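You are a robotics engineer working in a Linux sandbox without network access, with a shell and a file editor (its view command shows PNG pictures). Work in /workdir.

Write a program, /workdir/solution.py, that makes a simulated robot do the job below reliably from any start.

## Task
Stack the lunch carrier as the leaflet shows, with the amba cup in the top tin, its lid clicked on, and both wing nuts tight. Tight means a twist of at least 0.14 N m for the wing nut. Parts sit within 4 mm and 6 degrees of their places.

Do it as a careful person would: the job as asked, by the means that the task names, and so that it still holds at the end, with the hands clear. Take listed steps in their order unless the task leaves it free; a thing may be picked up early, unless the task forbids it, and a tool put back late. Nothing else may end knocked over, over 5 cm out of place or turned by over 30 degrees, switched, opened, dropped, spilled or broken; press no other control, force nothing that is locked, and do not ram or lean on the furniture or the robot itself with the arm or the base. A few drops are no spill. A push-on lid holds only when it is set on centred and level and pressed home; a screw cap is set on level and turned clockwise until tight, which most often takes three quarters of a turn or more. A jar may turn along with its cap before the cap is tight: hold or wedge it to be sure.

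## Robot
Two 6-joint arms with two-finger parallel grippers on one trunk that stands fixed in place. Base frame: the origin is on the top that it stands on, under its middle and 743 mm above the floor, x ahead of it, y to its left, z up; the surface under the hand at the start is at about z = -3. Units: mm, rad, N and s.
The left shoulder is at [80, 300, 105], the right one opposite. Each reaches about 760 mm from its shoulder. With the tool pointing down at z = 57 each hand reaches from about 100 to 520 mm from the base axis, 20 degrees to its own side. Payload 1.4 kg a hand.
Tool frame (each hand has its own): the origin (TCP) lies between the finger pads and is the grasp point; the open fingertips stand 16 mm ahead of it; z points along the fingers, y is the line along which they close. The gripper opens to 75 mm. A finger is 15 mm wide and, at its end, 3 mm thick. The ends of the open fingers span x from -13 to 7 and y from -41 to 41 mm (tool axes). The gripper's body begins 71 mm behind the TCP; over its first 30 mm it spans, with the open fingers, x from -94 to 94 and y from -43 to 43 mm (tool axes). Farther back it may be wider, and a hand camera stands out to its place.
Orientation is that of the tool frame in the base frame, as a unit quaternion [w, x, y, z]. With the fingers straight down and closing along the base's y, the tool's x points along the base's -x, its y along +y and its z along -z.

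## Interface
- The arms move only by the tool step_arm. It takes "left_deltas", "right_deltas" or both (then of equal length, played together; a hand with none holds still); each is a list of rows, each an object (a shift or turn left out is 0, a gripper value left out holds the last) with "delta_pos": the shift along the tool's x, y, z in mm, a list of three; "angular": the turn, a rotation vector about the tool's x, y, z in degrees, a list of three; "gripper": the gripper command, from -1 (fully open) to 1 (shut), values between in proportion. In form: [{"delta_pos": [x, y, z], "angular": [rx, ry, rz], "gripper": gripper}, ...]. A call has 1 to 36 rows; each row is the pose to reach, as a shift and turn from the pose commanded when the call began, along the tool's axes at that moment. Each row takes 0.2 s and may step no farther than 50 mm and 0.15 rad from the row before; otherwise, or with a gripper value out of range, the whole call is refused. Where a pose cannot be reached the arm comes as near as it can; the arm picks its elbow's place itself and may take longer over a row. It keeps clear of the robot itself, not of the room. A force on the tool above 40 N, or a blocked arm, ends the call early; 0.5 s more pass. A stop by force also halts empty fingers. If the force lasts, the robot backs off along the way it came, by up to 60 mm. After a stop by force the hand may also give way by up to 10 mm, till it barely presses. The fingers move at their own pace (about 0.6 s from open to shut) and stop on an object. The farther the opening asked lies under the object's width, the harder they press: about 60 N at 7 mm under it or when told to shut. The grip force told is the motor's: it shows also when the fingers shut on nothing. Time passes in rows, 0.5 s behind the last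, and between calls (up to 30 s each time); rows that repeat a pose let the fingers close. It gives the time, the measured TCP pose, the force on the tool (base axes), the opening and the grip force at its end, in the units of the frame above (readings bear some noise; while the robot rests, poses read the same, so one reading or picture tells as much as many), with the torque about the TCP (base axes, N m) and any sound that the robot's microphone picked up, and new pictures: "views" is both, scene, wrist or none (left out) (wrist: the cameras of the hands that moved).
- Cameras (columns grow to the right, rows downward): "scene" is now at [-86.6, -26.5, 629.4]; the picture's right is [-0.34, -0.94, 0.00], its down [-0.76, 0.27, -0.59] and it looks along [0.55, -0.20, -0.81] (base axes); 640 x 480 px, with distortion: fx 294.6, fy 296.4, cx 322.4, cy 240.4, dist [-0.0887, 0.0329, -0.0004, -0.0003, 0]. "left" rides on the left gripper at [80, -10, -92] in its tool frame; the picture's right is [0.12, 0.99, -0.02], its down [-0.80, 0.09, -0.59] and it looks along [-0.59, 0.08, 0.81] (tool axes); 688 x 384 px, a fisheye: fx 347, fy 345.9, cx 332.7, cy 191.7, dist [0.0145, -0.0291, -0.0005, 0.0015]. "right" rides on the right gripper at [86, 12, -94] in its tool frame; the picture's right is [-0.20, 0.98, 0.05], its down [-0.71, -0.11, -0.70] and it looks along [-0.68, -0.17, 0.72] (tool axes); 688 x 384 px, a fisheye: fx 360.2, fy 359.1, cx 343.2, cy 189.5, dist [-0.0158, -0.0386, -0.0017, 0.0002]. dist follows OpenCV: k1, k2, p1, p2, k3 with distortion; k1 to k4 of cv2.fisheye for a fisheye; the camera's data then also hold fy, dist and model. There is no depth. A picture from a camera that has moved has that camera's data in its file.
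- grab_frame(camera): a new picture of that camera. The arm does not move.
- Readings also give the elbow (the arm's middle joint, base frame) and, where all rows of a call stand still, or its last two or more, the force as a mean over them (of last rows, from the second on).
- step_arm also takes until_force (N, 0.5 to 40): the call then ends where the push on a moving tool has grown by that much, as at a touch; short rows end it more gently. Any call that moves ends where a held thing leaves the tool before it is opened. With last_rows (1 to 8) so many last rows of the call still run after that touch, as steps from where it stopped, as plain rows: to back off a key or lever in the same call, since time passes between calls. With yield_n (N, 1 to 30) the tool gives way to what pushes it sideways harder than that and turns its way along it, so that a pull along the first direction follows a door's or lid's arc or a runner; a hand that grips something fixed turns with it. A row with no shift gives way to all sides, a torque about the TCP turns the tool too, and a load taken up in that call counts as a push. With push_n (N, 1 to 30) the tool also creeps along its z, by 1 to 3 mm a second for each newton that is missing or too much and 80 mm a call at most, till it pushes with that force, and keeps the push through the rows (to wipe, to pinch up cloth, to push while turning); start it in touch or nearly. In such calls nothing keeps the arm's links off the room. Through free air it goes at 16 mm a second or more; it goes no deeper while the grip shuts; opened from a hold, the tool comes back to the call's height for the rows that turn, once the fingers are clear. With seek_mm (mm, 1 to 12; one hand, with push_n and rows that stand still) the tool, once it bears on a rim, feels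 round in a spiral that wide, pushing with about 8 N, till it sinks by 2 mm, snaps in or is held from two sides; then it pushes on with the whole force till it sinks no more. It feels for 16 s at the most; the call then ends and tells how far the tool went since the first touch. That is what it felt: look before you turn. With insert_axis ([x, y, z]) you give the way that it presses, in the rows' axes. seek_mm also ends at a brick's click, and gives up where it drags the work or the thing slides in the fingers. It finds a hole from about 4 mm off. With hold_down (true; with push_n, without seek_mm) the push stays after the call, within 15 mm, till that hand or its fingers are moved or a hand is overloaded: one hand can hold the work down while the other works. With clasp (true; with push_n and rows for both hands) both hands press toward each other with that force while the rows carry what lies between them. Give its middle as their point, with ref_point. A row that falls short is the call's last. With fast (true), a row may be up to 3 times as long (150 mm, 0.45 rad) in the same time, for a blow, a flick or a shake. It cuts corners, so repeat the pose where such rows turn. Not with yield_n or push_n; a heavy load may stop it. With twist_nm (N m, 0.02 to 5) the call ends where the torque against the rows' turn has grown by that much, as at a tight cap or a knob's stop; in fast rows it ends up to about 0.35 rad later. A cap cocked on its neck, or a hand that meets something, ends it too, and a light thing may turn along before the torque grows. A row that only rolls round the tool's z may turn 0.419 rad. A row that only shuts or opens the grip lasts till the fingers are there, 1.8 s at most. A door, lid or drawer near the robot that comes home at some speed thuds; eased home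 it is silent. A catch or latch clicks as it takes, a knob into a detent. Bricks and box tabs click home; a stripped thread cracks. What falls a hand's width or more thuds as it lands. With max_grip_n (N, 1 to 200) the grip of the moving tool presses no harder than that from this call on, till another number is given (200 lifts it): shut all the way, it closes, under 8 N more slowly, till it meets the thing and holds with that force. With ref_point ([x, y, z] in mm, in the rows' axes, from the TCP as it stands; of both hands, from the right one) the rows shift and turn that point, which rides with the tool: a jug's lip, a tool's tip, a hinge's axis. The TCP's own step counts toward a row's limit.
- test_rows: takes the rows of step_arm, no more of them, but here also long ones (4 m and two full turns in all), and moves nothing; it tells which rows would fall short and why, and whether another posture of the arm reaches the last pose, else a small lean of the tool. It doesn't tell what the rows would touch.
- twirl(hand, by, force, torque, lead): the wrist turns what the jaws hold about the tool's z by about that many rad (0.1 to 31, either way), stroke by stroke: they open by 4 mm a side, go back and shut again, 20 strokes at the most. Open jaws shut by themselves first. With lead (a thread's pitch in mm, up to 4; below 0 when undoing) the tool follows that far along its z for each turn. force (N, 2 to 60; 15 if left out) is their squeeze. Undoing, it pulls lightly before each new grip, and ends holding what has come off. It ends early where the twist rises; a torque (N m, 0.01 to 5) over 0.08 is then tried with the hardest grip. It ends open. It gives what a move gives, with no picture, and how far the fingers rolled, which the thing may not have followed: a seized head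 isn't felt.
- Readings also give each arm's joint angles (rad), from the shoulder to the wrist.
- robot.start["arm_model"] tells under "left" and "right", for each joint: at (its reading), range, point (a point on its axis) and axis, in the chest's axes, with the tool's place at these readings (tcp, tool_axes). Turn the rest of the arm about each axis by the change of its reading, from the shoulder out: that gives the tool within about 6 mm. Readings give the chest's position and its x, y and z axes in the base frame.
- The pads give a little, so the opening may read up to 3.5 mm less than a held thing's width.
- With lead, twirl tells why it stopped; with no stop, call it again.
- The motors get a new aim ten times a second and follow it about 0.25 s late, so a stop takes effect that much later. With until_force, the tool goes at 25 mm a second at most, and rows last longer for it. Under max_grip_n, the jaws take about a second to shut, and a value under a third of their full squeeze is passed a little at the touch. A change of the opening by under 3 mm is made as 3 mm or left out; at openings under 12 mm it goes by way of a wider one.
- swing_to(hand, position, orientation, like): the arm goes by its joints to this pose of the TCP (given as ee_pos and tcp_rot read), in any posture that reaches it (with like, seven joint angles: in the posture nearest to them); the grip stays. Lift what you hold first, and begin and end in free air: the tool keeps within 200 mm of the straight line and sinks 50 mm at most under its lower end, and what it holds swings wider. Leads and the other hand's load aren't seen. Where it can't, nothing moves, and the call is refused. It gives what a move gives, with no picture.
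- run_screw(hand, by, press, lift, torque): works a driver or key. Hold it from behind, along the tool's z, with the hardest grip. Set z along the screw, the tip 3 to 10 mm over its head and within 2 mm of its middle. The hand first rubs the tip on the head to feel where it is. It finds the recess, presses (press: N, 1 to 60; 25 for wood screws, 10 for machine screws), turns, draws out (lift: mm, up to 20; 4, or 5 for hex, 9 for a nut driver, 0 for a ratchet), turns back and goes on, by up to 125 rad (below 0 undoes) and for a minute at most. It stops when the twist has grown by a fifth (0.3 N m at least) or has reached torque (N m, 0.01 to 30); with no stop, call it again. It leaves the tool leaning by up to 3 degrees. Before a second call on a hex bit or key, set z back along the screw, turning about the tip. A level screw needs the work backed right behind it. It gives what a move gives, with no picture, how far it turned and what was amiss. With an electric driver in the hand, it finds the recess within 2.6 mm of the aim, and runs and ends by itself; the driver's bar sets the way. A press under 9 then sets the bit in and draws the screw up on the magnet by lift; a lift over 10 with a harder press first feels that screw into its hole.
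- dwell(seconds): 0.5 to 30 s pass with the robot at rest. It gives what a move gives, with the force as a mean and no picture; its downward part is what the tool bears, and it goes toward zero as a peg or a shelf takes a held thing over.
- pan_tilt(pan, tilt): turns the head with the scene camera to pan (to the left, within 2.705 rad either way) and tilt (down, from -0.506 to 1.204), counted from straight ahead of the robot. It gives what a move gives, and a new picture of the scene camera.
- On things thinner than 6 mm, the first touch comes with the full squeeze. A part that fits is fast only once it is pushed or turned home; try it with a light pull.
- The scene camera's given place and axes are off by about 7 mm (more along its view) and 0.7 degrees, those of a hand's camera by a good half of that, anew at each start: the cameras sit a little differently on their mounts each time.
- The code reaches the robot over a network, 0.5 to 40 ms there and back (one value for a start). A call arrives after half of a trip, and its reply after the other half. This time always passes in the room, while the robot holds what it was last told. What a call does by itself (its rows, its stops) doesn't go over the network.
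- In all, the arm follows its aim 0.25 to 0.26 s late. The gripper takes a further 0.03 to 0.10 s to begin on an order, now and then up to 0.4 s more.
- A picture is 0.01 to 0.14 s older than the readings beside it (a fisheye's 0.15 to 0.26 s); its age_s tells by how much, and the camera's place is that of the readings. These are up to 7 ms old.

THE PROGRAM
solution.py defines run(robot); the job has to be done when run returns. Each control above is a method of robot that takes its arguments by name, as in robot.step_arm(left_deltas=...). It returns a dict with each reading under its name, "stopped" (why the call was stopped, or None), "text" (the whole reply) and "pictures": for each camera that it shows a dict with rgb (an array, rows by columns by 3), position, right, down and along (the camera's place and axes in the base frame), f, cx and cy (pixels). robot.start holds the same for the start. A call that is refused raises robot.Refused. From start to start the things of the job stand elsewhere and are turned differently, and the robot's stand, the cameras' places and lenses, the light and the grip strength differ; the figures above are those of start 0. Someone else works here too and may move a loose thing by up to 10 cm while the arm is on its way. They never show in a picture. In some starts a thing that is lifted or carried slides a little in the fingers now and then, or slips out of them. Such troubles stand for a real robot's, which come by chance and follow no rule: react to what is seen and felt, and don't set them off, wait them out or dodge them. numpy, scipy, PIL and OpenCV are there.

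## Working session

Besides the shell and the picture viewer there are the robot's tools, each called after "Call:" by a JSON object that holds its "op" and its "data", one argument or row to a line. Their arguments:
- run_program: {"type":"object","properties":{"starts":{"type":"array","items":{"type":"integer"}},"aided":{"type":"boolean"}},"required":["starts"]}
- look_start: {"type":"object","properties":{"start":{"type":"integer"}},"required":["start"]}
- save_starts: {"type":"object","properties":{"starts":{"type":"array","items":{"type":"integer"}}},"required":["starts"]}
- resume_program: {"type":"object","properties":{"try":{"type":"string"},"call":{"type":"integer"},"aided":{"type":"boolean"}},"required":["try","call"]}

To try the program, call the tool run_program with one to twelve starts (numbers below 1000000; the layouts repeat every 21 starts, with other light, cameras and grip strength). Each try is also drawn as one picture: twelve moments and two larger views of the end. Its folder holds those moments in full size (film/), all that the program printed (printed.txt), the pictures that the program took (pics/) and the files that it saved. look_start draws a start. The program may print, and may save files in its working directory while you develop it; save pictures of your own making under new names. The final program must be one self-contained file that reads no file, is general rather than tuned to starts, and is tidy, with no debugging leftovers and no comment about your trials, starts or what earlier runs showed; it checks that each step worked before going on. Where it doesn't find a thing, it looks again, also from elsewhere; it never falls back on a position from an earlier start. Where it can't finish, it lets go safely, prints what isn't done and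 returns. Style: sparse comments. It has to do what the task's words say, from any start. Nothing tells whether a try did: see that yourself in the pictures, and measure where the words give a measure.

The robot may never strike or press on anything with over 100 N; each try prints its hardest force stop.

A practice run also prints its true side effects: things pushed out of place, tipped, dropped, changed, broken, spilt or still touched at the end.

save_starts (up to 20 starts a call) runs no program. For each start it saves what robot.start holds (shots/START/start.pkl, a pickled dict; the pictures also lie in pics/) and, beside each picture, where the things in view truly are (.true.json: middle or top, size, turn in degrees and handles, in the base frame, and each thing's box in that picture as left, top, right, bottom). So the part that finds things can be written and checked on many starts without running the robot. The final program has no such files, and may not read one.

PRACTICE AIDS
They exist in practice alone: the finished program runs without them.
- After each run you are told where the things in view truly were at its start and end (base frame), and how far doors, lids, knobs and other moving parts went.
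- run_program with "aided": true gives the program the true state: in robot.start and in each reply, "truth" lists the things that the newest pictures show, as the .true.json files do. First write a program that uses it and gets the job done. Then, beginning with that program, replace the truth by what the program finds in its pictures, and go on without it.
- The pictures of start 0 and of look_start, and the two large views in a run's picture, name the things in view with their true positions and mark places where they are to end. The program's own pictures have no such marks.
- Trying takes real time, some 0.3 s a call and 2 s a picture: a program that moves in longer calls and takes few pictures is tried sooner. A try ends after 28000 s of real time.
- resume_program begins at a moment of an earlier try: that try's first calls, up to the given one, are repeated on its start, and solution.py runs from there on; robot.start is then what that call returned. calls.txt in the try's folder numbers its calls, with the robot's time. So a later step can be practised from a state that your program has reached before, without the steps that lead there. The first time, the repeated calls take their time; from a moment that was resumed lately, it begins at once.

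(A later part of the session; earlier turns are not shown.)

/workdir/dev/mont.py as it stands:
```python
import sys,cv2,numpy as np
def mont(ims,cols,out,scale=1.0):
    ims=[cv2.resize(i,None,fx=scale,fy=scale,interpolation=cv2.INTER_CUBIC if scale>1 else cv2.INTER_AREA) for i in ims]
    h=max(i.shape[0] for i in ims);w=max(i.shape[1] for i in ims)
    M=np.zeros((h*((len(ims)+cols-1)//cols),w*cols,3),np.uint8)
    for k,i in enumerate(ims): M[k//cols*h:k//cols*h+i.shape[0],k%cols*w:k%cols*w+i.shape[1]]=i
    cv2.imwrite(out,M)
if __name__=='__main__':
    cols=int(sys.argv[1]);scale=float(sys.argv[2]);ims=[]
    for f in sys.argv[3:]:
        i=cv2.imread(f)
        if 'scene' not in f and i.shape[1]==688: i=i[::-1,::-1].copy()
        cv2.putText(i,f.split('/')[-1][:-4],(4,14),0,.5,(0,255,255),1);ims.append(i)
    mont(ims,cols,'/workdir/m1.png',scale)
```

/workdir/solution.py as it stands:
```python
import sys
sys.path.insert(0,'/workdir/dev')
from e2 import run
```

```bash
cd /workdir/src; cat 6_rig.py 7_job.py; cd ..; tail -5 train_a.log; ls -la nets; cat dev/build.py dev/a4.py dev/use.sh
```

```text
# Moving the arms

def parked(hand):
    return pose((250, 480 * SIDE[hand], 230), aim(0.75 * SIDE[hand], 0.6))


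class Rig:
    FRICTION = np.array([4, 13, 14, 14, 13, 12]) * 1e-3
    STIFFNESS = np.array([80, 80, 80, 40, 10, 10.0])
    JUMP = np.array([2.5, 3.5, 2.5, 2.2, 2.2, 3]) * 1e-3
    SUBSETS = (np.arange(64)[:, None] >> np.arange(6)) & 1

    def __init__(self, robot):
        self.robot, self.world, self.reply = robot, World(robot.start), robot.start
        self.space = Space(self.world)
        self.command = {hand: fk(hand, self.world.q[hand]) for hand in SIDE}
        self.lead = {hand: np.outer((-1, 1), self.FRICTION) for hand in SIDE}
        self.seen = {}

    def note(self, reply):
        self.reply = reply
        self.world.read(reply)
        return reply

    def look(self, *cameras):
        """Take pictures; tells how much of each part they showed."""
        self.seen = dict.fromkeys(PARTS, 0.0)
        for camera in cameras:
            for name, share in self.world.see(camera, self.robot.grab_frame(camera=camera)["pictures"][camera]).items():
                self.seen[name] += share
        return self.seen

    def gaze(self, pan, tilt):
        self.note(self.robot.pan_tilt(pan=float(np.clip(pan, -2.7, 2.7)), tilt=float(np.clip(tilt, 0.3, 1.2))))
        return self.look("scene")

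    def anchor(self, hand):
        """Command the pose outright, as rows count from the commanded pose and that cannot be read."""
        tool = raised(10) @ fk(hand, self.world.q[hand])
        orientation = np.roll(Rotation.from_matrix(tool[:3, :3]).as_quat(), 1)
        self.note(self.robot.swing_to(hand=hand, position=tool[:3, 3].tolist(), orientation=orientation.tolist()))
        self.command[hand] = tool

    def sag(self, hand, q):
        return gravity(hand, q, self.world.load(hand))[1] / self.STIFFNESS

    def send(self, hand, postures, gap=None, **options):
        tools = [self.command[hand]]
        if np.isnan(postures).any():
            raise Trouble("out of reach")
        for tool in fk(hand, np.clip(postures, JOINT_LOW + 0.01, JOINT_HIGH - 0.01)):
            tools += [*straight(tools[-1], tool, 48, 0.145)]
        for first in range(1, len(tools), 36):
            part = np.array(tools[first:first + 36])
            steps = step_between(pose(), inv(self.command[hand]) @ part)
            rows = [{"delta_pos": s[:3].tolist(), "angular": np.degrees(s[3:]).tolist()} for s in steps]
            if gap is not None:
                rows[0]["gripper"] = float(np.clip(1 - 2 * gap / OPEN, -1, 1))
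            reply = self.note(self.robot.step_arm(**{hand + "_deltas": rows}, **options))
            self.command[hand] = part[-1]
            if reply["stopped"] or "out of reach" in reply["text"]:
                self.command[hand] = fk(hand, self.world.q[hand])
                if not options.keys() & {"until_force", "twist_nm"}:
                    raise Trouble(reply["stopped"] or "the %s arm fell short" % hand)
                break
        return self.reply

    def follow(self, hand, postures, rest=2, learn=False, **options):
        """Pass through these readings, commanding each joint ahead by what its friction takes."""
        start, lead = self.world.q[hand], self.lead[hand]
        way, reached = np.zeros(postures.shape), start
        for i, posture in enumerate(postures):
            way[i] = np.sign(posture - reached) * (np.abs(posture - reached) > 0.0015)
            reached = np.where(way[i] != 0, posture, reached)
        commands = postures - self.sag(hand, postures) + lead.mean(0) + way * (lead[1] - lead[0]) / 2
        reply = self.send(hand, np.vstack([commands] + [commands[-1]] * rest), **options)
        if learn and not reply["stopped"]:
            short = np.clip(postures[-1] - self.world.q[hand], -0.012, 0.012)
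            stuck = np.abs(self.world.q[hand] - start) < 0.3 * np.abs(postures[-1] - start)
            short = np.where(stuck & (way[-1] != 0), way[-1] * np.maximum(np.abs(short), 0.004), short)
            lead += short * np.where(way[-1] == [[-1], [1]], 0.6, 0.25 * (way[-1] != 0))
        return reply

    def past_slack(self, hand, postures):
        """The readings that bring the links where these would without the gears' play."""
        world = self.world
        steps = postures - world.q[hand]
        play = np.maximum(world.x[world.slot[hand, "play"]], 0)
        return postures + play * (world.slack[hand] * np.abs(np.clip(steps / 0.002, -1, 1)) + np.clip(steps / 0.002, -1, 1))

    def slide(self, hand, tool, mm=12, rad=0.07, learn=False, **options):
        postures = self.world.joints(hand, straight(self.world.pose(hand), tool, mm, rad))
        if joint_room(postures).min() < -0.02:
            raise Trouble("out of reach")
        return self.follow(hand, self.past_slack(hand, postures), learn=learn, **options)

    def nudge(self, hand, step, point, tolerance, **options):
        """Make a small step about the point with as few joints as will do, since each one moves by jerks."""
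        q = self.world.q[hand]
        jac, wish = jacobian(hand, q, point) / tolerance[:, None], step / tolerance
        used = jac * self.SUBSETS[:, None]
        moves = np.linalg.solve(used.swapaxes(1, 2) @ used + 100 * np.eye(6), (wish @ used)[..., None])[..., 0]
        cost = norm(wish - moves @ jac.T) ** 2 + self.SUBSETS @ (norm(jac.T) * self.JUMP) ** 2
        move = moves[1 + cost[1:].argmin()]
        move = np.sign(move) * np.maximum(np.abs(move), 0.002)
        return self.follow(hand, self.past_slack(hand, q + move[None]), learn=True, **options)

    def travel(self, hand, tool, gap=None, rest=3, **options):
        route = self.space.route(hand, self.world.joints(hand, tool), gap, **options)
        pace, postures = 0.7 if self.world.held(hand) else 1.0, []
        for a, b in zip(route, route[1:]):
            fine = np.linspace(a, b, 100)
            tools = fk(hand, fine)
            steps = step_between(tools[:-1], tools[1:])
            rows = np.max([norm(steps[:, :3]) / 42, norm(steps[:, 3:]) / 0.13,
                           np.abs(np.diff(fine, axis=0)).max(-1) / 0.16], 0).cumsum() / pace
            marks = np.r_[np.arange(1, rows[-1] - 0.5), max(rows[-1] - 0.3, rows[-1] / 2), rows[-1]]
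            postures += [*(a + np.outer(np.interp(marks, np.r_[0, rows], np.linspace(0, 1, 100)), b - a))]
        return self.follow(hand, np.array(postures), rest, gap=gap)

    def jaws(self, hand, gap, **options):
        self.send(hand, ik(hand, self.command[hand])[None].repeat(2, 0), gap, **options)
        return self.world.gap[hand]

    def park(self, hand):
        if norm((parked(hand) - self.world.pose(hand))[:3, 3]) > 40:
            self.travel(hand, parked(hand), rest=1)

# Grips

class Grip:
    """Tool poses on a part, as (way of holding, turn by which the part looks the same)."""

    def __init__(self, ways, turns, width, spare, force):
        self.place, self.axes, self.depth, self.cost = (np.array(column, float) for column in zip(*ways))
        self.turns = spun(np.arange(turns) * 2 * np.pi / turns)
        self.width, self.spare, self.force = width, spare, force

    def tools(self, scale):
        return self.turns @ (pose(self.place * scale, self.axes) @ raised(-self.depth))[:, None]


def round_grip(z, width, force):
    ways = [((0, 0, z), aim(0, lean), 11, 4 * abs(lean - 0.35)) for lean in np.arange(0.0, 0.85, 0.1)]
    return Grip(ways, 24, width, 18, force)


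TIN_GRIP = Grip([(rot(2, side * angle) @ (0, side * TIN_RADIUS, 42), aim(side * angle, lean), 10, 6 * abs(lean - 0.5))
                 for side in (1, -1) for angle in np.arange(-1.0, 1.05, 0.2) for lean in np.arange(0.35, 1.05, 0.13)],
                2, 3, 22, 200)
NUT_GRIP = Grip([((0, 0, WING_Z), rot(0, -np.pi / 2) @ aim(heading, lean), 12.5, 3 * abs(lean))
                 for heading in (np.pi / 2, -np.pi / 2) for lean in np.arange(-0.6, 0.75, 0.1)], 1, 32, 16, 40)
GRIPS = {
    "frame": Grip([((ROD_X, 0, z), aim(heading, lean), 4, abs(lean - 1.2) + z / 100) for z in (85, 130, 175)
                   for heading in (1.3, 1.6, 1.9, -1.3, -1.6, -1.9) for lean in (1.05, 1.2, 1.35)], 2, 5.6, 34, 200),
    **dict.fromkeys(TINS, TIN_GRIP), **dict.fromkeys(NUTS, NUT_GRIP),
    "cup": round_grip(20, 42, 25), "cap": round_grip(7.5, 49, 20), "lid": round_grip(23, 25, 200),
    "handle": Grip([((0, 0, GRIP_Z), aim(np.pi / 2, lean), 6, 3 * abs(lean - 0.6))
                    for lean in np.arange(0.2, 1.0, 0.1)], 2, 16, 24, 200),
}


def seat(name):
    """Where the part ends up on the frame, and how far above that it first meets its guide."""
    top = PLATE_TOP + 3 * TIN_PITCH
    if name in TINS:
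        z = PLATE_TOP + TINS.index(name) * TIN_PITCH
        return z * UP, ROD_TOP - (EAR_Z - EAR_HALF) - z
    if name in NUTS:
        return np.array([ROD_X * (1 - 2 * NUTS.index(name)), 0, ROD_TOP - 2]), 2.0
    z, entry = {"cup": (top + 6, top + 14), "cap": (top + 25.6, top + 33), "lid": (top + 43, top + 46),
                "handle": (top + 73, ROD_TOP)}[name]
    return z * UP, entry - z


# The job

class Job:
    def __init__(self, robot):
        self.rig = Rig(robot)
        self.world, self.space = self.rig.world, self.rig.space

    def opening(self, name):
        return GRIPS[name].width * self.world.scale + GRIPS[name].spare

    def upright_frame(self):
        frame = self.world.pose("frame")
        return pose((*frame[:2, 3], self.world.table), rot(2, bearing(frame[:3, 0])))

    def goal(self, name, above=0.0):
        return self.upright_frame() @ pose(seat(name)[0] * self.world.scale + above * UP)

    def sweep(self):
        for pan in (-1.15, -0.4, 0.4, 1.15):
            self.rig.gaze(pan, 0.95)
        self.space.find_board()

    def survey(self):
        self.sweep()
        for hand in SIDE:
            self.rig.anchor(hand)
            self.rig.look(hand)
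        for hand in SIDE:
            self.rig.park(hand)
        self.sweep()

    def grip_scores(self, name, hand, place, lifts=(0, 50), least=0.0, ways=slice(None)):
        """How good each grip is with the part at this place; below zero where it will not do."""
        tools = place @ GRIPS[name].tools(self.world.scale)[ways]
        away = ik(OTHER[hand], parked(OTHER[hand]))
        clear = self.space.fits(hand, tools, gap=self.opening(name), moved={name: place}, other=away)
        room = np.min([joint_room(self.world.joints(hand, raised(lift) @ tools)) for lift in lifts], 0)
        score = 20 + np.minimum(clear, 6) + 25 * np.minimum(room, 0.28) - GRIPS[name].cost[ways, None]
        return np.where((clear > least) & (room > 0.1), score, -1e3)

    def nearest_turn(self, name, hand, place, grip):
        tools = place @ GRIPS[name].turns @ grip
        return tools[norm(step_between(self.world.pose(hand), tools)[:, 3:]).argmin()]

    def pick(self, name, hand, grip):
        rig, world = self.rig, self.world
        expected = world.pose(name)
        rig.travel(hand, raised(50) @ expected @ grip, self.opening(name))
        world.doubt(name, on_table(4, 0.05))
        for height in (50, 22, 10):
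            if rig.look(hand)[name] < 0.5 and height == 50 or norm((world.pose(name) - expected)[:3, 3]) > 25:
                raise Trouble("the %s is not where it was" % name)
            if height > 10:
                rig.slide(hand, raised(22 if height == 50 else 10) @ self.nearest_turn(name, hand, world.pose(name), grip))
        rig.slide(hand, self.nearest_turn(name, hand, world.pose(name), grip), 5, learn=True)
        for _ in range(4):
            rig.look(hand)
            step = step_between(world.pose(hand) @ raised(12), self.nearest_turn(name, hand, world.pose(name), grip) @ raised(12))
            if norm(step[:3]) < 1.8:
                break
            rig.nudge(hand, step, apply(world.pose(hand), 12 * UP), spread(1, 0.03))
        gap = rig.jaws(hand, 0, max_grip_n=GRIPS[name].force)
        width = GRIPS[name].width * world.scale
        if not max(width - 6, 0.7) < gap < width + 4:
            rig.jaws(hand, self.opening(name))
            rig.slide(hand, raised(50) @ world.pose(hand))
            raise Trouble("the fingers missed the %s" % name)
        world.put(name, hand, world.relative(name, hand), spread(3, 0.06))
        rig.look(hand)
        rig.slide(hand, raised(50) @ world.pose(hand))
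        world.doubt(name, spread(1, 0.03))
        if rig.look(hand)[name] < 0.3:
            raise Trouble("the %s is not in the hand" % name)

    def best_turn(self, name, hand, place, lifts):
        """The turn of the held part at which the arm has most room at this place."""
        places = place @ GRIPS[name].turns
        tools = places @ self.world.relative(hand, name)
        room = np.min([joint_room(self.world.joints(hand, raised(lift) @ tools)) for lift in lifts], 0)
        clear = self.space.fits(hand, tools, 0.03, gap=self.opening(name), cargo=False, other=ik(OTHER[hand], parked(OTHER[hand])))
        score = np.minimum(clear, 12) + 40 * np.minimum(room, 0.3) - 1e3 * (room < 0.03)
        if score.max() < -3:
            raise Trouble("no room to set the %s down" % name)
        return GRIPS[name].turns[score.argmax()]

    def bring(self, name, hand, place, **options):
        return self.rig.slide(hand, place @ self.world.relative(hand, name), **options)

    def release(self, name, hand, parent):
        rig, world = self.rig, self.world
        world.put(name, parent, world.relative(name, parent), spread(2, 0.03))
        rig.follow(hand, world.q[hand][None])
        rig.jaws(hand, self.opening(name) - 4)

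    def set_down(self, name, hand, place):
        rig, world = self.rig, self.world
        place = place @ self.best_turn(name, hand, place, (0, 50))
        rig.travel(hand, raised(50) @ place @ world.relative(hand, name))
        for height in (10, -2):
            world.doubt(name, spread(1, 0.03))
            rig.look(hand)
            self.bring(name, hand, raised(height) @ place, mm=max(height, 4))
        self.release(name, hand, "table")
        flat = world.pose(name) @ inv(PARTS[name].rest)
        world.lay(name, flat[:3, 3], bearing(flat[:3, 0]), 4, 0.1)
        self.back_off(name, hand)
        rig.look(hand)

    def back_off(self, name, hand):
        tool = self.world.pose(hand)
        self.rig.slide(hand, tool @ raised(-50) if name == "frame" else raised(45) @ tool)

    def guides(self, name):
        """The points of a part that have to meet the frame's."""
        if name in TINS + ("handle",):
            z = EAR_Z - EAR_HALF if name in TINS else 0
            return np.array([(ROD_X, 0, z), (-ROD_X, 0, z)]) * self.world.scale
        return np.zeros((1, 3))

    def watch(self, hand, points, tools, elevation):
        """Bring the other hand's camera to bear on the points while this hand passes through the tool poses."""
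        helper, world = OTHER[hand], self.world
        eye = (tools[0] @ world.mount[hand])[:3, 3]
        view = self.space.viewpoint(helper, points, 150, elevation, points.mean(0) - eye, world.joints(hand, tools))
        self.rig.travel(helper, view, OPEN)

    def offsets(self, name, place):
        return apply(self.world.pose(name), self.guides(name)) - apply(place, self.guides(name))

    def align(self, name, hand, target, within):
        """Look and nudge until the held part's guides stand over their places; target gives the part's pose."""
        rig, world = self.rig, self.world
        centre = pose(self.guides(name).mean(0))
        tolerance = spread((0.5, 0.5, 1.5), (0.03, 0.03, 0.008 if len(self.guides(name)) > 1 else 0.2))
        for attempt in range(14):
            world.doubt(name, spread(0.15, 0.003))
            rig.look(hand, OTHER[hand])
            off = self.offsets(name, target())
            if norm(off[:, :2]).max() < within + 0.05 * attempt and np.abs(off[:, 2]).max() < 2.5:
                return
            rig.nudge(hand, step_between(world.pose(name) @ centre, target() @ centre),
                      (world.pose(name) @ centre)[:3, 3], tolerance)

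    def insert(self, name, hand):
        rig, world = self.rig, self.world
        entry = seat(name)[1] * world.scale
        spin = self.best_turn(name, hand, self.goal(name), (0, entry / 2, entry + 20))

        def target(above):
            return self.goal(name, above) @ spin

        start = entry + (50 if name == "cup" else 20)
        rig.travel(hand, target(start) @ world.relative(hand, name))
        tools = np.array([target(z) for z in (entry, start, entry / 2, 0)]) @ world.relative(hand, name)
        self.watch(hand, apply(target(entry), self.guides(name)), tools, (0.7, 1.2) if name in ("cup", "cap") else (0.25, 0.7))
        world.doubt("frame", on_table(3, 0.03))
        world.doubt(name, spread(2, 0.04))
        rig.look(hand, OTHER[hand])
        self.bring(name, hand, target(entry + 8), mm=6, learn=True)
        for _ in range(8):
            self.align(name, hand, lambda: target(entry + 4), 0.8)
            depth = min(7, entry + 2)
            self.bring(name, hand, target(entry - depth), mm=3)
            world.doubt("frame", spread((0.5, 0.5, 0.1), 0.004))
            world.doubt(name, spread(0.5, 0.02))
            rig.look(hand, OTHER[hand])
            off = self.offsets(name, target(entry))
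            if off[:, 2].max() < -min(2.5, entry / 2):
                break
            self.bring(name, hand, target(entry + 6), mm=5)
        else:
            raise Trouble("the %s does not go on" % name)
        for height in [*np.arange(entry - 25, 8, -25), 4, -2] if entry > 8 else []:
            self.bring(name, hand, target(height), mm=6)
            world.doubt("frame", spread((1, 1, 0.1), (0.005, 0.005, 0.02)))
            world.doubt(name, spread(0.5, 0.02))
            rig.look(hand, OTHER[hand])
        self.release(name, hand, "frame")
        frame = self.upright_frame()
        world.lay("frame", frame[:3, 3], bearing(frame[:3, 0]), 2, 0.02)
        rig.slide(hand, raised(30) @ world.pose(hand))
        rig.look(hand, OTHER[hand])

0.66 step 5245 heat 0.556 curve 0.289 pt 1.80 cv 0.81
0.74 step 6148 heat 0.540 curve 0.275 pt 1.77 cv 0.79
0.83 step 6774 heat 0.510 curve 0.251 pt 1.72 cv 0.76
0.91 step 7378 heat 0.493 curve 0.235 pt 1.69 cv 0.75
0.99 step 7967 heat 0.465 curve 0.221 pt 1.63 cv 0.73
total 2616
drwxr-xr-x 2 agent agent    4096 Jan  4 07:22 .
drwxr-xr-x 9 agent agent    4096 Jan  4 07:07 ..
-rw-r--r-- 1 agent agent 1333616 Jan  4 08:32 a.npy
-rw-r--r-- 1 agent agent 1333616 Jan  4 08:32 a_raw.npy
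"""build.py NET LEVELS -> dev/sol.py (all modules + weights)"""
import sys,glob,lzma,base64,os,numpy as np
sys.path.insert(0,'/workdir/dev')
def blob(name,levels):
    from train import quantise,views
    flat=np.load('/workdir/nets/%s.npy'%name);W=views(flat);b=b''
    for nm,(q,st) in quantise(flat,levels).items(): b+=np.array(q.shape,'<u2').tobytes()+st.astype('<f2').tobytes()+W[nm][-1].astype('<f2').tobytes()+q.astype(np.int8).tobytes()
    t=base64.b85encode(lzma.compress(b,filters=[dict(id=lzma.FILTER_LZMA2,preset=9,lc=0,lp=0,pb=0)])).decode()
    open('/workdir/dev/weights.txt','w').write('\n'.join(t[i:i+120] for i in range(0,len(t),120)))
if len(sys.argv)>2: blob(sys.argv[1],float(sys.argv[2]))
s='\n'.join(open(f).read() for f in sorted(glob.glob('/workdir/src/*.py')))+'\n# The detector\'s layers: rounded weights, packed with lzma and written in base 85\nWEIGHTS = """\n'+open('/workdir/dev/weights.txt').read()+'\n"""\n'
open('/workdir/dev/sol.py','w').write(s);print(len(s))
import os;os.environ['OPENBLAS_NUM_THREADS']='1'
import pickle,sys,cv2,time
from sol import *
from mont import mont
def drawdet(im,F):
    im=im[...,::-1].copy()
    for f in F:
        p=f[1:3].round().astype(int)
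        if f[0]>=len(POINT_CLASSES): cv2.circle(im,p,0,[(0,255,0),(255,255,0),(255,0,255)][int(f[0])%3])
    fl=im.shape[1]==688
    if fl: im=im[::-1,::-1].copy()
    for f in F[F[:,0]<len(POINT_CLASSES)]:
        p=(np.array(im.shape[1::-1])-1-f[1:3] if fl else f[1:3]).round().astype(int);cv2.circle(im,p,1,(0,255,255),-1);cv2.putText(im,CLASSES[int(f[0])][:4]+'%d'%(f[3]*10),p+3,0,.36,(255,255,255))
    return im
if __name__=='__main__':
    D=Detector();o=[]
    for f in sys.argv[2:]:
        im=cv2.imread(f)[...,::-1];t=time.time();F=D(im,im.shape[1]==688);o.append(drawdet(im,F))
    print(time.time()-t);mont(o,int(sys.argv[1]),'/workdir/m1.png')
#!/bin/bash
printf "import sys\nsys.path.insert(0,'/workdir/dev')\nfrom $1 import run\n" > /workdir/solution.py
```

```bash
cd /workdir/dev; cat geo.py train.py
```

```text
"""Part models in design mm (origin: bottom centre) and a ray caster."""
import numpy as np,cv2
from kin import *
from scipy.spatial import ConvexHull
F4=np.float32
class Rev:
    def __init__(s,prof,mats,T=np.eye(4),smooth=False):
        s.p=np.array(prof,float);s.m=[mats]*(len(prof)-1) if isinstance(mats,str) else mats;s.T=T;s.Ti=inv(T)
        z=(s.p[:,1].min()+s.p[:,1].max())/2;s.c=apply(T,[0,0,z]);s.r=np.hypot(s.p[:,0],s.p[:,1]-z).max()+.01
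    def hit(s,o,d):
        o=apply(s.Ti,o);d=d@s.T[:3,:3].astype(F4)
        t0=(-(d@o.astype(F4)));O=o.astype(F4)+t0[:,None]*d
        ox,oy,oz=O.T.copy();dx,dy,dz=d.T.copy();A=dx*dx+dy*dy;B=ox*dx+oy*dy;C=ox*ox+oy*oy
        best=np.full(len(d),np.inf,F4);seg=np.zeros(len(d),np.int16)
        with np.errstate(all='ignore'):
            for i,((r0,z0),(r1,z1)) in enumerate(zip(s.p.tolist(),s.p[1:].tolist())):
                if abs(z1-z0)<1e-6:
                    t=(z0-oz)/dz;rr=(ox+t*dx)**2+(oy+t*dy)**2;ok=(rr>=min(r0,r1)**2)&(rr<=max(r0,r1)**2)&(dz*(r1-r0)>0)
                else:
                    k=(r1-r0)/(z1-z0);e=r0+k*(oz-z0);a=A-k*k*dz*dz;b=B-k*dz*e;c=C-e*e
                    t=(-b-(1 if z1>z0 else -1)*np.sqrt(b*b-a*c))/a;z=oz+t*dz;ok=(z>=min(z0,z1))&(z<=max(z0,z1))
                ok&=(t<best)&(t>-t0);best=np.where(ok,t,best);seg[ok]=i
        j=np.nonzero(best<1e9)[0];P=O[j]+best[j,None]*d[j];sg=seg[j];e=np.diff(s.p,axis=0);e/=np.linalg.norm(e,axis=1,keepdims=True)
        n=np.c_[P[:,:2]/(np.hypot(P[:,0],P[:,1])[:,None]+1e-6)*e[sg,1:],-e[sg,0]]
        return j,best[j]+t0[j],n@s.T[:3,:3].T,sg
class Hull:
    def __init__(s,pts,mat):
        s.pts=pts=np.array(pts,float);e=ConvexHull(pts).equations;s.e=e[np.unique(e.round(4),axis=0,return_index=True)[1]].astype(F4);s.m=[mat]*len(s.e)
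        s.c=(pts.min(0)+pts.max(0))/2;s.r=np.linalg.norm(pts-s.c,axis=1).max()+.01
    def hit(s,o,d):
        tin=np.full(len(d),1e-3,F4);tout=np.full(len(d),np.inf,F4);f=np.full(len(d),-1,np.int16);den=s.e[:,:3]@d.T;num=-(s.e[:,:3]@o+s.e[:,3]).astype(F4)
        with np.errstate(all='ignore'):
            for i in range(len(s.e)):
                t=num[i]/den[i];ent=den[i]<0;m=ent&(t>tin);tin=np.where(m,t,tin);f[m]=i;tout=np.where(ent,tout,np.minimum(tout,t))
        j=np.nonzero((tin<tout)&(f>=0))[0];return j,tin[j],s.e[f[j],:3],f[j]
class Ell:
    def __init__(s,c,rad,yaw,mat): s.c=np.array(c,float);s.r=max(rad);s.M=(rot(2,yaw)/np.array(rad));s.m=[mat]
    def hit(s,o,d):
        o=(o-s.c)@s.M;d=d@s.M;a=(d*d).sum(1);b=d@o;q=b*b-a*(o@o-1);j=np.nonzero(q>0)[0];t=(-b[j]-np.sqrt(q[j]))/a[j];n=(o+t[:,None]*d[j])@s.M.T
        return j,t,n/np.linalg.norm(n,axis=1,keepdims=True),np.zeros(len(j),int)
def box(lo,hi,mat,T=np.eye(4)): return Hull(apply(T,[[x,y,z] for x in(lo[0],hi[0]) for y in(lo[1],hi[1]) for z in(lo[2],hi[2])]),mat)
def along(a,b):
    a,b=np.array(a,float),np.array(b,float);z=(b-a)/np.linalg.norm(b-a);x=np.cross(z,[.13,.7,.21]);x/=np.linalg.norm(x);return pose(a,np.stack([x,np.cross(z,x),z],1)),np.linalg.norm(b-a)
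def cyl(a,b,r,mat):
    T,L=along(a,b);return Rev([(0,0),(r,0),(r,L),(0,L)],mat,T)
def ring(ri,ro,z0,z1,mat,x,ch=.01): return Rev([(ri+ch,z0),(ro,z0),(ro,z1),(ri,z1),(ri,z0+ch),(ri+ch,z0)],mat,pose([x,0,0]))
def circle(r,z,n=96,x=0):
    a=np.arange(n+1)*2*np.pi/n;return np.c_[x+r*np.cos(a),r*np.sin(a),np.full(n+1,z)]
TINS=['red','green','blue','cream']
POINTS=TINS+['ear','tip','foot','frame','knob','eye','gripend','grip','cup','cap','well','nut','wing','hub','finger','block','corner']
CURVES=['rim','rod','plate','cuprim','capedge','board']
G=dict(ear_x=67,ear_z=31.5,rim_r=54.7,rim_z=45.6,rod_h=220.7,base_h=6,well_z=14,lid_z=4.6,eye_z=2,grip_z=43,grip_y=32,cup_r=20.2,cap_h=9.4,wing_x=12,wing_z=15)
def build(kind,rng=None,g=G):
    """-> primitives, points [(class, position, probe points, size)], curves [(class, polyline, tolerance)]"""
    J=(lambda a:rng.uniform(-a,a)) if rng is not None else (lambda a:0.);P=[];K=[];C=[];ex=g['ear_x']
    if kind in TINS:
        fz=dict(red=28,green=24,blue=27,cream=11)[kind]+J(3);ri=53+J(.3);b=43.6+J(.5);ro=56.3+J(.2);fh=3+J(.7)
        P.append(Rev([(0,0),(50.5,0),(52,fh),(55,fh),(56,fh+1),(56,b),(ro,b+.01),(ro,45.3),(55.5,46),(ri+.7,46),(ri,45.3),(ri,b+.6),(ri,fz),(0,fz)],[kind]*5+['rim']*6+['inner','food_'+kind]))
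        ez=g['ear_z']+J(1.5);eh=3.5+J(.5);hr=4.5+J(.4);er=11.5+J(.3)
        for s in(1,-1):
            P+=[ring(hr,er,ez-eh,ez+eh,'steel',s*ex,abs(J(1.2))+.01),box((min(s*55,s*60),-6.5,ez-eh+.1),(max(s*55,s*60),6.5,ez+eh-.05),'steel')]
            K.append(('ear',[s*ex,0,ez],np.r_[circle(9,ez+eh,8,s*ex)[1:]],12))
        K.append((kind,[0,0,g['rim_z']],np.r_[circle(54.7,46,10)[1:],circle(48,fz+.1,8)[1:]],56));C.append(('rim',circle(g['rim_r'],g['rim_z']),2.2))
        if kind=='cream':
            wz=g['well_z']+J(1.5);P[0]=Rev(P[0].p.tolist()[:-1]+[(25.5,fz),(25.5,wz-.7),(24.8,wz),(23.3,wz),(22,wz-3),(22,6),(0,6)],P[0].m+['steel']*5+['inner'])
            K.append(('well',[0,0,wz],circle(24.2,wz,10)[1:],25))
        if rng is not None:
            if kind=='green':
                a=rng.uniform(0,6.3)
                for i in range(8): P.append(Ell(rot(2,a)@[(i%4-1.5)*17+J(2),(i//4-.5)*36+J(4),fz+2],(7,15,7),a+J(.4),rng.choice(['dolma','dolma','carrot'])))
            for i in range(dict(red=11,cream=22,blue=9,green=0)[kind]):
                a=rng.uniform(0,6.3);r=rng.uniform(31,47) if kind=='cream' else 40*rng.random()**.5
                P.append(Ell([r*np.cos(a),r*np.sin(a),fz+1],dict(red=(4,12,4),cream=(4.2,4.2,3.5),blue=(2,3.5,2))[kind],rng.uniform(0,3),dict(red='okra',blue='raisin',cream=rng.choice(['tomato','cuke','cuke']))[kind]))
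    elif kind=='frame':
        h=g['base_h'];H=g['rod_h'];r=2.8+J(.25);th=H-17.5+J(2);w=11+J(1)
        P+=[Rev([(0,0),(60,0),(60,h-.6),(59.4,h),(0,h)],'steel'),box((-78,-w,0),(78,w,h-.1),'steel')]
        for s in(1,-1):
            zs=np.linspace(h,th,6);x=pose([s*ex,0,0])
            P+=[Rev([(r,a),(r,b)],'rod',x) for a,b in zip(zs,zs[1:])]+[Rev([(r,th),(r+J(.1),H-.9),(r-.8,H),(0,H)],['thread','thread','steel'],x)]
            K+=[('tip',[s*ex,0,H],[[s*ex,0,H-z] for z in(0,1,2.5)],4),('foot',[s*ex,0,h],[[s*ex,0,h+1],[s*ex+5,6,h],[s*ex-5,-6,h],[s*ex+5,-6,h],[s*ex-5,6,h]],8)]
            C.append(('rod',np.linspace([s*ex,0,h+3],[s*ex,0,H-2],110),4.5))
        K.append(('frame',[0,0,h],np.r_[circle(50,h,8)[1:],circle(25,h,6)[1:]],60));C.append(('plate',circle(59.7,h-.3),1.2))
    elif kind=='lid':
        z=g['lid_z'];kz=14+J(1);k0=12+J(.6);k1=13.2+J(.4)
        P+=[Rev([(0,2),(49,2),(49,0),(51,0),(52,3),(56,3),(56,z),(45,z+3),(32,z+6.2),(20,kz-1),(k0,kz),(k1,29.2),(k1-.8,30),(0,30)],['steel']*6+['dome']*4+['knob']*3)]
        K.append(('knob',[0,0,30],np.r_[circle(9,30,6)[1:],circle(44,z+3.3,8)[1:]],30));C.append(('plate',circle(56,z),1.8))
    elif kind=='handle':
        t=2*g['eye_z'];gz=g['grip_z'];gy=g['grip_y'];w=8.5+J(.6);r=2.8+J(.2);hr=4.4+J(.3);py=42+J(.7)
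        P+=[box((-59,-w,0),(59,w,t),'steel'),box((-7+J(.6),-48,0),(7,48,t-.3),'steel')]
        gr=8+J(.3);P.append(Rev([(0,-gy),(gr-1.6,-gy),(gr-.4,-gy/2),(gr,0),(gr-.4,gy/2),(gr-1.6,gy),(0,gy)],'wood',pose([0,0,gz],rot(0,np.pi/2))))
        for s in(1,-1):
            P+=[ring(hr,11.5,0,t+.05,'steel',s*ex),cyl((0,s*py,t-1),(0,s*py,gz-5),r,'rod'),cyl((0,s*(py+.2),gz-6),(0,s*(py-4.5),gz-.3),r,'rod'),cyl((0,s*(py-3.5),gz-.5),(0,s*gy,gz),r,'rod')]
            K+=[('eye',[s*ex,0,t/2],circle(9,t,8,s*ex)[1:],12),('gripend',[0,s*gy,gz],[[0,s*(gy-d),gz] for d in(0,4,8)],9)]
        K.append(('grip',[0,0,gz],[[0,y,gz] for y in np.linspace(-28,28,7)]+[[x,0,t] for x in(-50,-30,30,50)],40))
    elif kind=='cup':
        fz=21+J(1.5);P.append(Rev([(0,0),(20,0),(21,1),(21,26.6),(20.6,27),(19.3,27),(19.2,fz),(0,fz)],['cupwall']*3+['steel']*2+['cupwall','amba']))
        K.append(('cup',[0,0,27],circle(20.2,27,12)[1:],21));C.append(('cuprim',circle(g['cup_r'],27,64),1.5))
    elif kind=='cap':
        h=g['cap_h'];P.append(Rev([(0,h-2),(21.3,h-2),(22,0),(24.5,0),(24.5,h-.6),(23.9,h),(0,h)],'yellow'))
        K.append(('cap',[0,0,h],np.r_[circle(20,h,10)[1:],circle(24.5,3,6)[1:]],24));C.append(('capedge',circle(24.3,h-.2,64),1.2))
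    elif kind=='nut':
        r=6.6+J(.2);h=10+J(.4);P.append(Rev([(4.2,0),(r,0),(r,h),(3,h),(3,1.3),(4.2,0)],'brass'));t=1.7+J(.2)
        o=np.array([(5.5,2.5),(11.8,4.4),(16,15.5),(15.4,17.4),(11.5,18.4),(9.2,18),(5.5,11)])+[[J(.3),J(.3)] for _ in range(7)]
        for s in(1,-1):
            P.append(Hull([[s*x,y,z] for x,z in o for y in(-t,t)],'brass'));K.append(('wing',[s*g['wing_x'],0,g['wing_z']],[[s*x,0,z] for x,z in((12,15),(9,13),(11,17),(12,9),(14.5,15))],6))
        K+=[('nut',[0,0,8],[[0,0,5],[0,0,9],[10,0,12],[-10,0,12],[12,0,16],[-12,0,16]],16),('hub',[0,0,0],[[0,0,3],[4,0,1],[-4,0,1],[0,4,1],[0,-4,1]],7)]
    elif kind=='block':
        P.append(box((-55,-22,-11),(55,22,11),'blockwood'))
        for s in(1,-1): K.append(('block',[s*44,0,0],[[s*x,0,0] for x in(52,42,32)],24))
    return P,K,C
def finger(s,gap,rng=None):
    J=(lambda a:rng.uniform(-a,a)) if rng is not None else (lambda a:0.)
    f=lambda pts:Hull([[x,s*(y+gap/2),z] for x,y,z in pts],'dark')
    return [f([(6.7,0,15),(5.7,0,16),(-3.7,0,16),(-5,0,15),(6,2.6,15.5),(-4,2.6,15.5),(7,0,-22),(-43,0,-22),(7,8.5,-22),(-10,10,-22),(-42,6,-22)]),
            f([(7,0,-22),(-43,0,-22),(7,8.5,-22),(-10,10,-22),(-42,6,-22),(7,2,-58),(-82,2,-58),(7,23,-58),(-20,24,-58),(-82,24,-58)]),box((-84,min(s*(2+gap/2),s*(24+gap/2)),-67),(7,max(s*(2+gap/2),s*(24+gap/2)),-58),'dark')]
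def hand_model(gap,M,own):
    P=finger(1,gap)+finger(-1,gap)+[box((-90,-42,-90),(-4,42,-72),'dark'),box((-4,-22+gap*0,-82),(7,42,-68),'dark'),box((-94,-14,-112),(-74,16,-90),'dark'),cyl((-44,0,-90),(-44,0,-200),29,'dark')]
    if not own: P+=[box((-13,-13,-25),(13,13,0),'dark',M),cyl((-20,0,-122),apply(M,[0,0,-16]),5.5,'dark')]
    K=[('finger',[1,s*(gap/2+1.3),15.5],[[1,s*(gap/2+1.3),z] for z in(15,12,8)],4) for s in(1,-1)]
    return P,K,[]
def arm_model(h,q):
    L=links(h,q);b=arm_base(h);A=lambda i,p:apply(L[i],p)
    return [box(b+[-40,-100,-112],b+[40,100,-92],'dark'),cyl(b-[0,0,95],b-[0,0,45],38,'dark'),box((-35,-38,-45),(35,38,40),'dark',pose(L[0][:3,3],rot(2,q[0]))),
      box((-24,-28,35),(24,28,225),'white',L[0]),cyl(A(0,(0,-42,264)),A(0,(0,42,264)),34,'dark'),box((-30,-36,-10),(60,36,85),'dark',L[1]),box((55,-24,38),(215,24,84),'white',L[1]),
      cyl(A(1,(245,-36,60)),A(1,(245,36,60)),31,'dark'),box((15,-30,-60),(42,30,10),'dark',L[2]),cyl(A(2,(36,0,-74)),A(2,(90,0,-74)),30,'dark')],[],[]
class Thing:
    def __init__(s,name,model,T,k=1.):
        s.name=name;s.P,s.K,s.C=model;s.T=T;s.k=k;s.Ti=inv(T)
        c=np.array([p.c for p in s.P]);r=np.array([p.r for p in s.P]);s.c=((c-r[:,None]).min(0)+(c+r[:,None]).max(0))/2;s.r=(np.linalg.norm(c-s.c,axis=1)+r).max()
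    def world(s,p): return apply(s.T,np.asarray(p,float)*s.k)
def cull(o,d,c,r):
    v=c-o;n=np.linalg.norm(v)
    return np.arange(len(d)) if n<=r else np.nonzero(d@(v/n).astype(F4)>np.sqrt(1-(r/n)**2))[0]
def cast(things,o,D,mats=None):
    """-> depth, normal, thing index, material index, surface id"""
    N=len(D);Z=np.full(N,np.inf,F4);Nn=np.zeros((N,3),F4);TI=np.full(N,-1,np.int16);MI=np.zeros(N,np.int16);SI=np.zeros(N,np.int32);sid=0
    for ti,t in enumerate(things):
        a=cull(o,D,t.world(t.c),t.r*t.k)
        if not len(a): sid+=64*len(t.P);continue
        oo=apply(t.Ti,o)/t.k;R=t.T[:3,:3].astype(F4);d=D[a]@R
        for p in t.P:
            sid+=64;b=cull(oo,d,p.c,p.r)
            if not len(b): continue
            j,z,n,sg=p.hit(oo,d[b]);j=a[b[j]];z=z*t.k;m=(z<Z[j])&(z>1);j=j[m];Z[j]=z[m];TI[j]=ti
            if mats is not None:
                Nn[j]=n[m]@R.T;MI[j]=np.array([mats.setdefault(x,len(mats)) for x in p.m])[sg[m]];SI[j]=sid+sg[m]
    return Z,Nn,TI,MI,SI
def labels(things,lens,T,shape):
    """Keypoints [class, u, v, seen share, size px] and curve samples [class, u, v, seen, next-is-joined, size px]."""
    o=T[:3,3];Q=[];own=[];tol=[]
    for ti,t in enumerate(things):
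        for c,p,probe,size in t.K: Q.append(t.world(probe));own+=[ti]*len(probe);tol+=[dict(gripend=12,grip=12,block=45,nut=12,hub=12,tip=4.5,finger=8,foot=5,wing=7,ear=14,eye=12,cap=30).get(c,2.5)]*len(probe)
        for c,p,tl in t.C: Q.append(t.world(p));own+=[ti]*len(p);tol+=[tl]*len(p)
    Q=np.concatenate(Q);v=Q-o;dist=np.linalg.norm(v,axis=1);D=(v/dist[:,None]).astype(F4);Z,_,TI,_,_=cast(things,o,D)
    slant=np.clip(1/np.sqrt(np.maximum(1-D[:,2]**2,1e-3)),1,3);Ti=inv(T);pc=apply(Ti,Q);uv=lens.pixel(pc)
    front=pc[:,2]/dist>(.45 if lens.fish else .5);ins=front&(uv>-1).all(1)&(uv<shape[::-1]).all(1)
    if lens.fish: ins&=pc[:,2]/dist>np.cos(1.03)
    seen=(Z>dist-np.where(TI==own,np.array(tol)*slant,1.))&ins;K=[];C=[];i=0
    for t in things:
        for c,p,probe,size in t.K:
            n=len(probe);pp=apply(Ti,t.world(p));u=lens.pixel(pp)
            if front[i:i+n].any() and pp[2]>.4*np.linalg.norm(pp): K.append([POINTS.index(c),*u,seen[i:i+n].mean(),size*t.k*lens.f[0]/np.linalg.norm(pp)])
            i+=n
        for c,p,tl in t.C:
            n=len(p);j=np.ones(n);j[-1]=0;j[:-1]*=front[i+1:i+n];C.append(np.c_[np.full(n,CURVES.index(c)),uv[i:i+n],seen[i:i+n],j,lens.f[0]/dist[i:i+n]][front[i:i+n]]);i+=n
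    return np.array(K,F4).reshape(-1,5),np.concatenate(C+[np.zeros((0,6))]).astype(F4)
import os;os.environ['OPENBLAS_NUM_THREADS']='1'
import sys,glob,pickle,time,cv2,multiprocessing as mp
from net import *
from scipy.spatial import cKDTree
cv2.setNumThreads(1)
WD=float(os.environ.get("WD",.2));EVERY=float(os.environ.get("EVERY",240))
MH=int(os.environ.get('MH',1));OW=float(os.environ.get('OW',1))
BN=int(os.environ.get('BN',0));HL=float(os.environ.get('HL',1));MB=8 if BN else 4
N=192;n=N//4;CELL=np.stack(np.meshgrid(np.arange(n),np.arange(n)),-1).reshape(-1,2)*4+1.5
PW=np.array([1.5,1.5,1.5,1.5,1.5,2,1,1.5,2,2,1,1,2,2,2,2.5,1.5,2.5,.25,.5,.3])
def targets(K,C):
    t=np.zeros((n*n,NO),F4);w=np.ones((n*n,NO),F4);w[:,NP:]=.3;O=[np.zeros((0,5))]
    K=K[(K[:,3]>.1)&(K[:,1:3]>-25).all(1)&(K[:,1:3]<N+25).all(1)]
    for c in np.unique(K[:,0]).astype(int):
        k=K[K[:,0]==c];sg=np.clip(.12*k[:,4],2.2,7);v=k[:,None,1:3]-CELL;d=np.sqrt((v*v).sum(-1));pos=(k[:,3]>.35)&(k[:,1:3]>-1).all(1)&(k[:,1:3]<N).all(1)
        if (~pos).any(): w[(d[~pos]<np.where(k[:,3]==.25,np.maximum(k[:,4],8),2.6*sg)[~pos,None]).any(0),c]=0
        if pos.any():
            v,d,sg=v[pos],d[pos],sg[pos];i=d.argmin(0);a=np.arange(n*n);dd=d[i,a];s=sg[i];t[:,c]=np.exp(-np.maximum(dd-1.2,0)**2/2/s**2);m=dd<2.5*s;w[m,c]=(2.2/s[m])**1.3
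            j=np.nonzero(dd<np.maximum(4.2,1.2*s))[0];O.append(np.c_[j,np.full(len(j),c),v[i[j],j],1.6/np.maximum(np.bincount(i[j])[i[j]],3)])
    if len(C)>1:
        ins=((C[:,1:3]>-40)&(C[:,1:3]<N+40)).all(1);j=np.nonzero((C[:-1,4]>0)&(C[:-1,0]==C[1:,0])&(ins[:-1]|ins[1:])&(C[:-1,3]+C[1:,3]>0))[0]
        for c in np.unique(C[j,0]).astype(int):
            i=j[C[j,0]==c];a=C[i,1:3];e=C[i+1,1:3]-a;L=np.linalg.norm(e,axis=1)+1e-6;m=np.minimum(L//2+1,40).astype(int);r=np.repeat(np.arange(len(i)),m)
            P=a[r]+e[r]*((np.arange(len(r))-np.repeat(np.cumsum(m)-m,m)+.5)/m[r])[:,None];d,q=cKDTree(P).query(CELL,distance_upper_bound=7);x=np.nonzero(d<7)[0];q=q[x];u=(e/L[:,None])[r[q]]
            v=P[q]-CELL[x];al=(v*u).sum(1);v-=u*np.clip(al,-1.2,1.2)[:,None];d=np.linalg.norm(v,axis=1);good=(C[i,3]+C[i+1,3]==2)[r[q]]
            t[x,NP+c]=np.exp(-np.maximum(d-1,0)**2/2/1.9**2);w[x[~good],NP+c]=0;g=good&(d<3.3);O.append(np.c_[x[g],np.full(g.sum(),NP+c),v[g],np.full(g.sum(),.05)])
    return t,w,np.concatenate(O)
class Feed:
    def __init__(s,seed,real):
        s.rng=np.random.default_rng(seed);s.real=real;s.buf=[];s.t=0;z=s.rng.normal(size=(600,600,3)).astype(F4);s.noise=[]
        for b in(.01,.5,.8,1.2):
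            for mono in(0,.6,1.5):
                x=cv2.GaussianBlur(z+mono*z[::-1,::-1,:1],(0,0),b);s.noise.append(x/x.std())
    def fill(s):
        rng=s.rng;U=rng.uniform
        if time.time()>s.t: s.files=[glob.glob('/tmp/data/%s/*.lab'%d) for d in('syn','real')];s.t=time.time()+120
        real=len(s.files[1])>0 and rng.random()<s.real;f=s.files[int(real)];f=f[rng.integers(len(f))]
        try: K,C=pickle.load(open(f,'rb'));im=np.load(f[:-3]+'npy')
        except Exception: return
        H,W=im.shape[:2];mean=im[::4,::4].mean();vis=K[(K[:,3]>.35)&(K[:,1:3]>0).all(1)&(K[:,1:3]<[W,H]).all(1)]
        for _ in range(3):
            if len(vis) and rng.random()<.85: p=PW[vis[:,0].astype(int)]*np.clip(vis[:,4]/8,.6,2);c=vis[rng.choice(len(vis),p=p/p.sum()),1:3]+U(-75,75,2)
            else: c=U(0,1,2)*[W,H]
            c=np.clip(c,70,[W-70,H-70]);z=np.exp(U(-.25,.25));a=(np.pi if W==688 else 0)+(rng.normal()*.2 if rng.random()<.75 or W==640 else U(0,6.3))
            A=z*np.array([[np.cos(a),-np.sin(a)],[np.sin(a),np.cos(a)]])*[rng.choice([-1,1]),1]
            if rng.random()<.3: A=np.diag([rng.choice([-1.,1]),-1 if W==688 else 1]);z=1
            b=(N-1)/2-A@c
            if z==1: b=b.round()
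            x=cv2.warpAffine(im,np.c_[A,b],(N,N),flags=cv2.INTER_CUBIC).astype(F4);q=.5 if real else 1
            sat=U(1-.4*q,1.2);x=cv2.transform(x/F4(mean),((sat*np.eye(3)+(1-sat)/3+rng.normal(size=(3,3))*.015)*np.exp(rng.normal(size=(3,1))*.045)).astype(F4))
            x=cv2.pow(np.maximum(x,0),float(np.exp(rng.normal()*.16*q)));x*=cv2.resize(np.exp(rng.normal(size=(5,5))*U(0,.14*q)).astype(F4),(N,N),interpolation=cv2.INTER_CUBIC)[...,None]
            m=mean*np.exp(rng.normal()*.2*q);hz=U(0,.12*q);x=(x*F4(1-hz)+F4(hz))*F4(m)
            if not real or rng.random()<.4: x=cv2.GaussianBlur(x,(0,0),U(.25,1.2*q+.1))
            if not real or rng.random()<.5: i,j=rng.integers(400,size=2);x+=s.noise[rng.integers(12)][i:i+N,j:j+N]*F4(U(.6,2.3)**2*q)
            if rng.random()<.5*q: x+=(x-cv2.GaussianBlur(x,(0,0),U(.8,1.8)))*F4(U(0,1))
            x=np.clip(x,0,255).astype(np.uint8);k=K.copy();k[:,1:3]=K[:,1:3]@A.T+b;k[:,4]*=z;cc=C.copy();cc[:,1:3]=C[:,1:3]@A.T+b
            s.buf.append((x,m*np.exp(rng.normal()*.08),k,cc))
    def get(s):
        while len(s.buf)<200: s.fill()
        x,m,k,c=s.buf.pop(s.rng.integers(len(s.buf)));return (2*np.sqrt(x.astype(F4)/F4(m+5))-2,*targets(k,c))
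def ns(g):
    x=g/(np.linalg.norm(g)+1e-9);tr=x.shape[0]>x.shape[1]
    if tr: x=x.T
    for _ in range(5): a=x@x.T;x=3.4445*x+(-4.775*a+2.0315*a@a)@x
    return x.T if tr else x
def quantise(flat,levels):
    """-> integer codes and one step per column"""
    out={}
    for nm,w in views(flat).items():
        st=(np.sqrt((w[:-1]**2).mean(0))/(levels*(1 if w.size>9000 else 4))+1e-5).astype(np.float16);out[nm]=(np.clip(np.round(w[:-1]/st),-127,127),st)
    return out
def work(i,arrs,name,secs,lr0,real,t0,levels):
    flat,mom,var=[np.frombuffer(a,F4) for a in arrs];loc=flat.copy();net=Net(loc,BN);feed=Feed([i,int(t0)],real);g=np.zeros(SIZE,F4);D=views(g);W=views(flat);M=views(mom);V=views(var);acc=np.zeros(8);step=0;last=time.time();gn=None
    while (x:=(time.time()-t0)/secs)<1:
        loc[:]=flat;g[:]=0;B=2 if x<.15 else 4 if x<.75 else 6
        if levels:
            for nm,(q,st) in quantise(loc,levels).items(): net.W[nm][:-1]=q*st
        for _ in range(B*4//MB):
            im,t,w,O=zip(*[feed.get() for _ in range(MB)]);o=net.forward(np.stack(im));t=np.concatenate(t);w=np.concatenate(w);O=np.concatenate([a+[k*n*n,0,0,0,0] for k,a in enumerate(O)])
            p=1/(1+np.exp(-np.clip(o,-20,20)));e=p-t;dh=w*e*(np.abs(e)+.08)*F4(2.5);cell,cls=O[:,0].astype(int),O[:,1].astype(int);y=net.offsets(cell,cls)
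            er=y[:,:2]*3-O[:,2:4];r=np.sqrt((er*er).sum(1)+.02);b=np.exp(np.clip(y[:,2],-3,3));ww=O[:,4]/np.clip(b,.35,3)**.5
            do=np.c_[ww[:,None]*er/r[:,None]*1.5,O[:,4]*np.clip(1-r/b,-4,1)*.4];net.backward(dh,cell,cls,(OW*do).astype(F4),D);pt=cls<NP;l=w*e*e
            acc+=[l[:,:NP].sum(),(w*t*t)[:,:NP].sum(),l[:,NP:].sum(),(w*t*t)[:,NP:].sum(),(r*O[:,4])[pt].sum(),O[pt,4].sum(),r[~pt].sum(),(~pt).sum()]
        step+=1;g/=B;nr=np.linalg.norm(g);gn=nr if gn is None else .97*gn+.03*min(nr,3*gn);g*=min(1,1.5*gn/nr)/gn;lr=lr0*min(1,step/100,(1-x)/.7+.01);mom*=.93;mom+=.07*g;var*=.99;var+=.01*g*g
        for nm,w in W.items():
            ad=M[nm]/(np.sqrt(V[nm]/(1-.99**(2*step)))+1e-8)
            if MH or nm not in('heat','off'): ad[:-1]=ns(.93*M[nm][:-1]+.07*D[nm][:-1])*(.2*max(w.shape)**.5)
            w[:-1]*=1-lr*(WD if nm not in("heat","off","h") else WD/5);ad[-1]*=2 if BN else .5;ad*=HL if nm in('heat','off','h') else 1;w-=F4(lr)*ad
        if i==0 and time.time()>last+EVERY: last=time.time();print('%.2f step %d heat %.3f curve %.3f pt %.2f cv %.2f'%(x,step,*(acc[::2]/acc[1::2])),flush=True);acc[:]=0;np.save('/workdir/nets/'+name+'_raw',flat);np.save('/workdir/nets/'+name,net.folded() if BN else flat)
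    if i==0: np.save('/workdir/nets/'+name+'_raw',flat);np.save('/workdir/nets/'+name,net.folded() if BN else flat)
if __name__=='__main__':
    name,start,secs,lr,real,procs=sys.argv[1:7];levels=float(sys.argv[7]) if len(sys.argv)>7 else 0
    arrs=[mp.RawArray('f',SIZE) for _ in range(3)];flat=np.frombuffer(arrs[0],F4)
    if start=='-': init(flat)
    else: flat[:]=np.load('/workdir/nets/%s.npy'%start)
    P=[mp.Process(target=work,args=(i,arrs,name,float(secs),float(lr),float(real),time.time(),levels)) for i in range(int(procs))]
    [p.start() for p in P];[p.join() for p in P]
```

```bash
cd /workdir/dev; python3 build.py a 12; (WD=.3 OW=2.5 EVERY=900 nohup python3 train.py b a 14000 1.8e-3 0.0 1 > ../train_b.log 2>&1 &); ls ../shots/3/pics; python3 a4.py 2 ../shots/0/pics/000_scene.png ../shots/3/pics/000_scene.png ../shots/7/pics/000_scene.png ../shots/12/pics/000_scene.png
```

```text
368572
000_left.json
000_left.png
000_left.true.json
000_right.json
000_right.png
000_right.true.json
000_scene.json
000_scene.png
000_scene.true.json
0.10060977935791016
```

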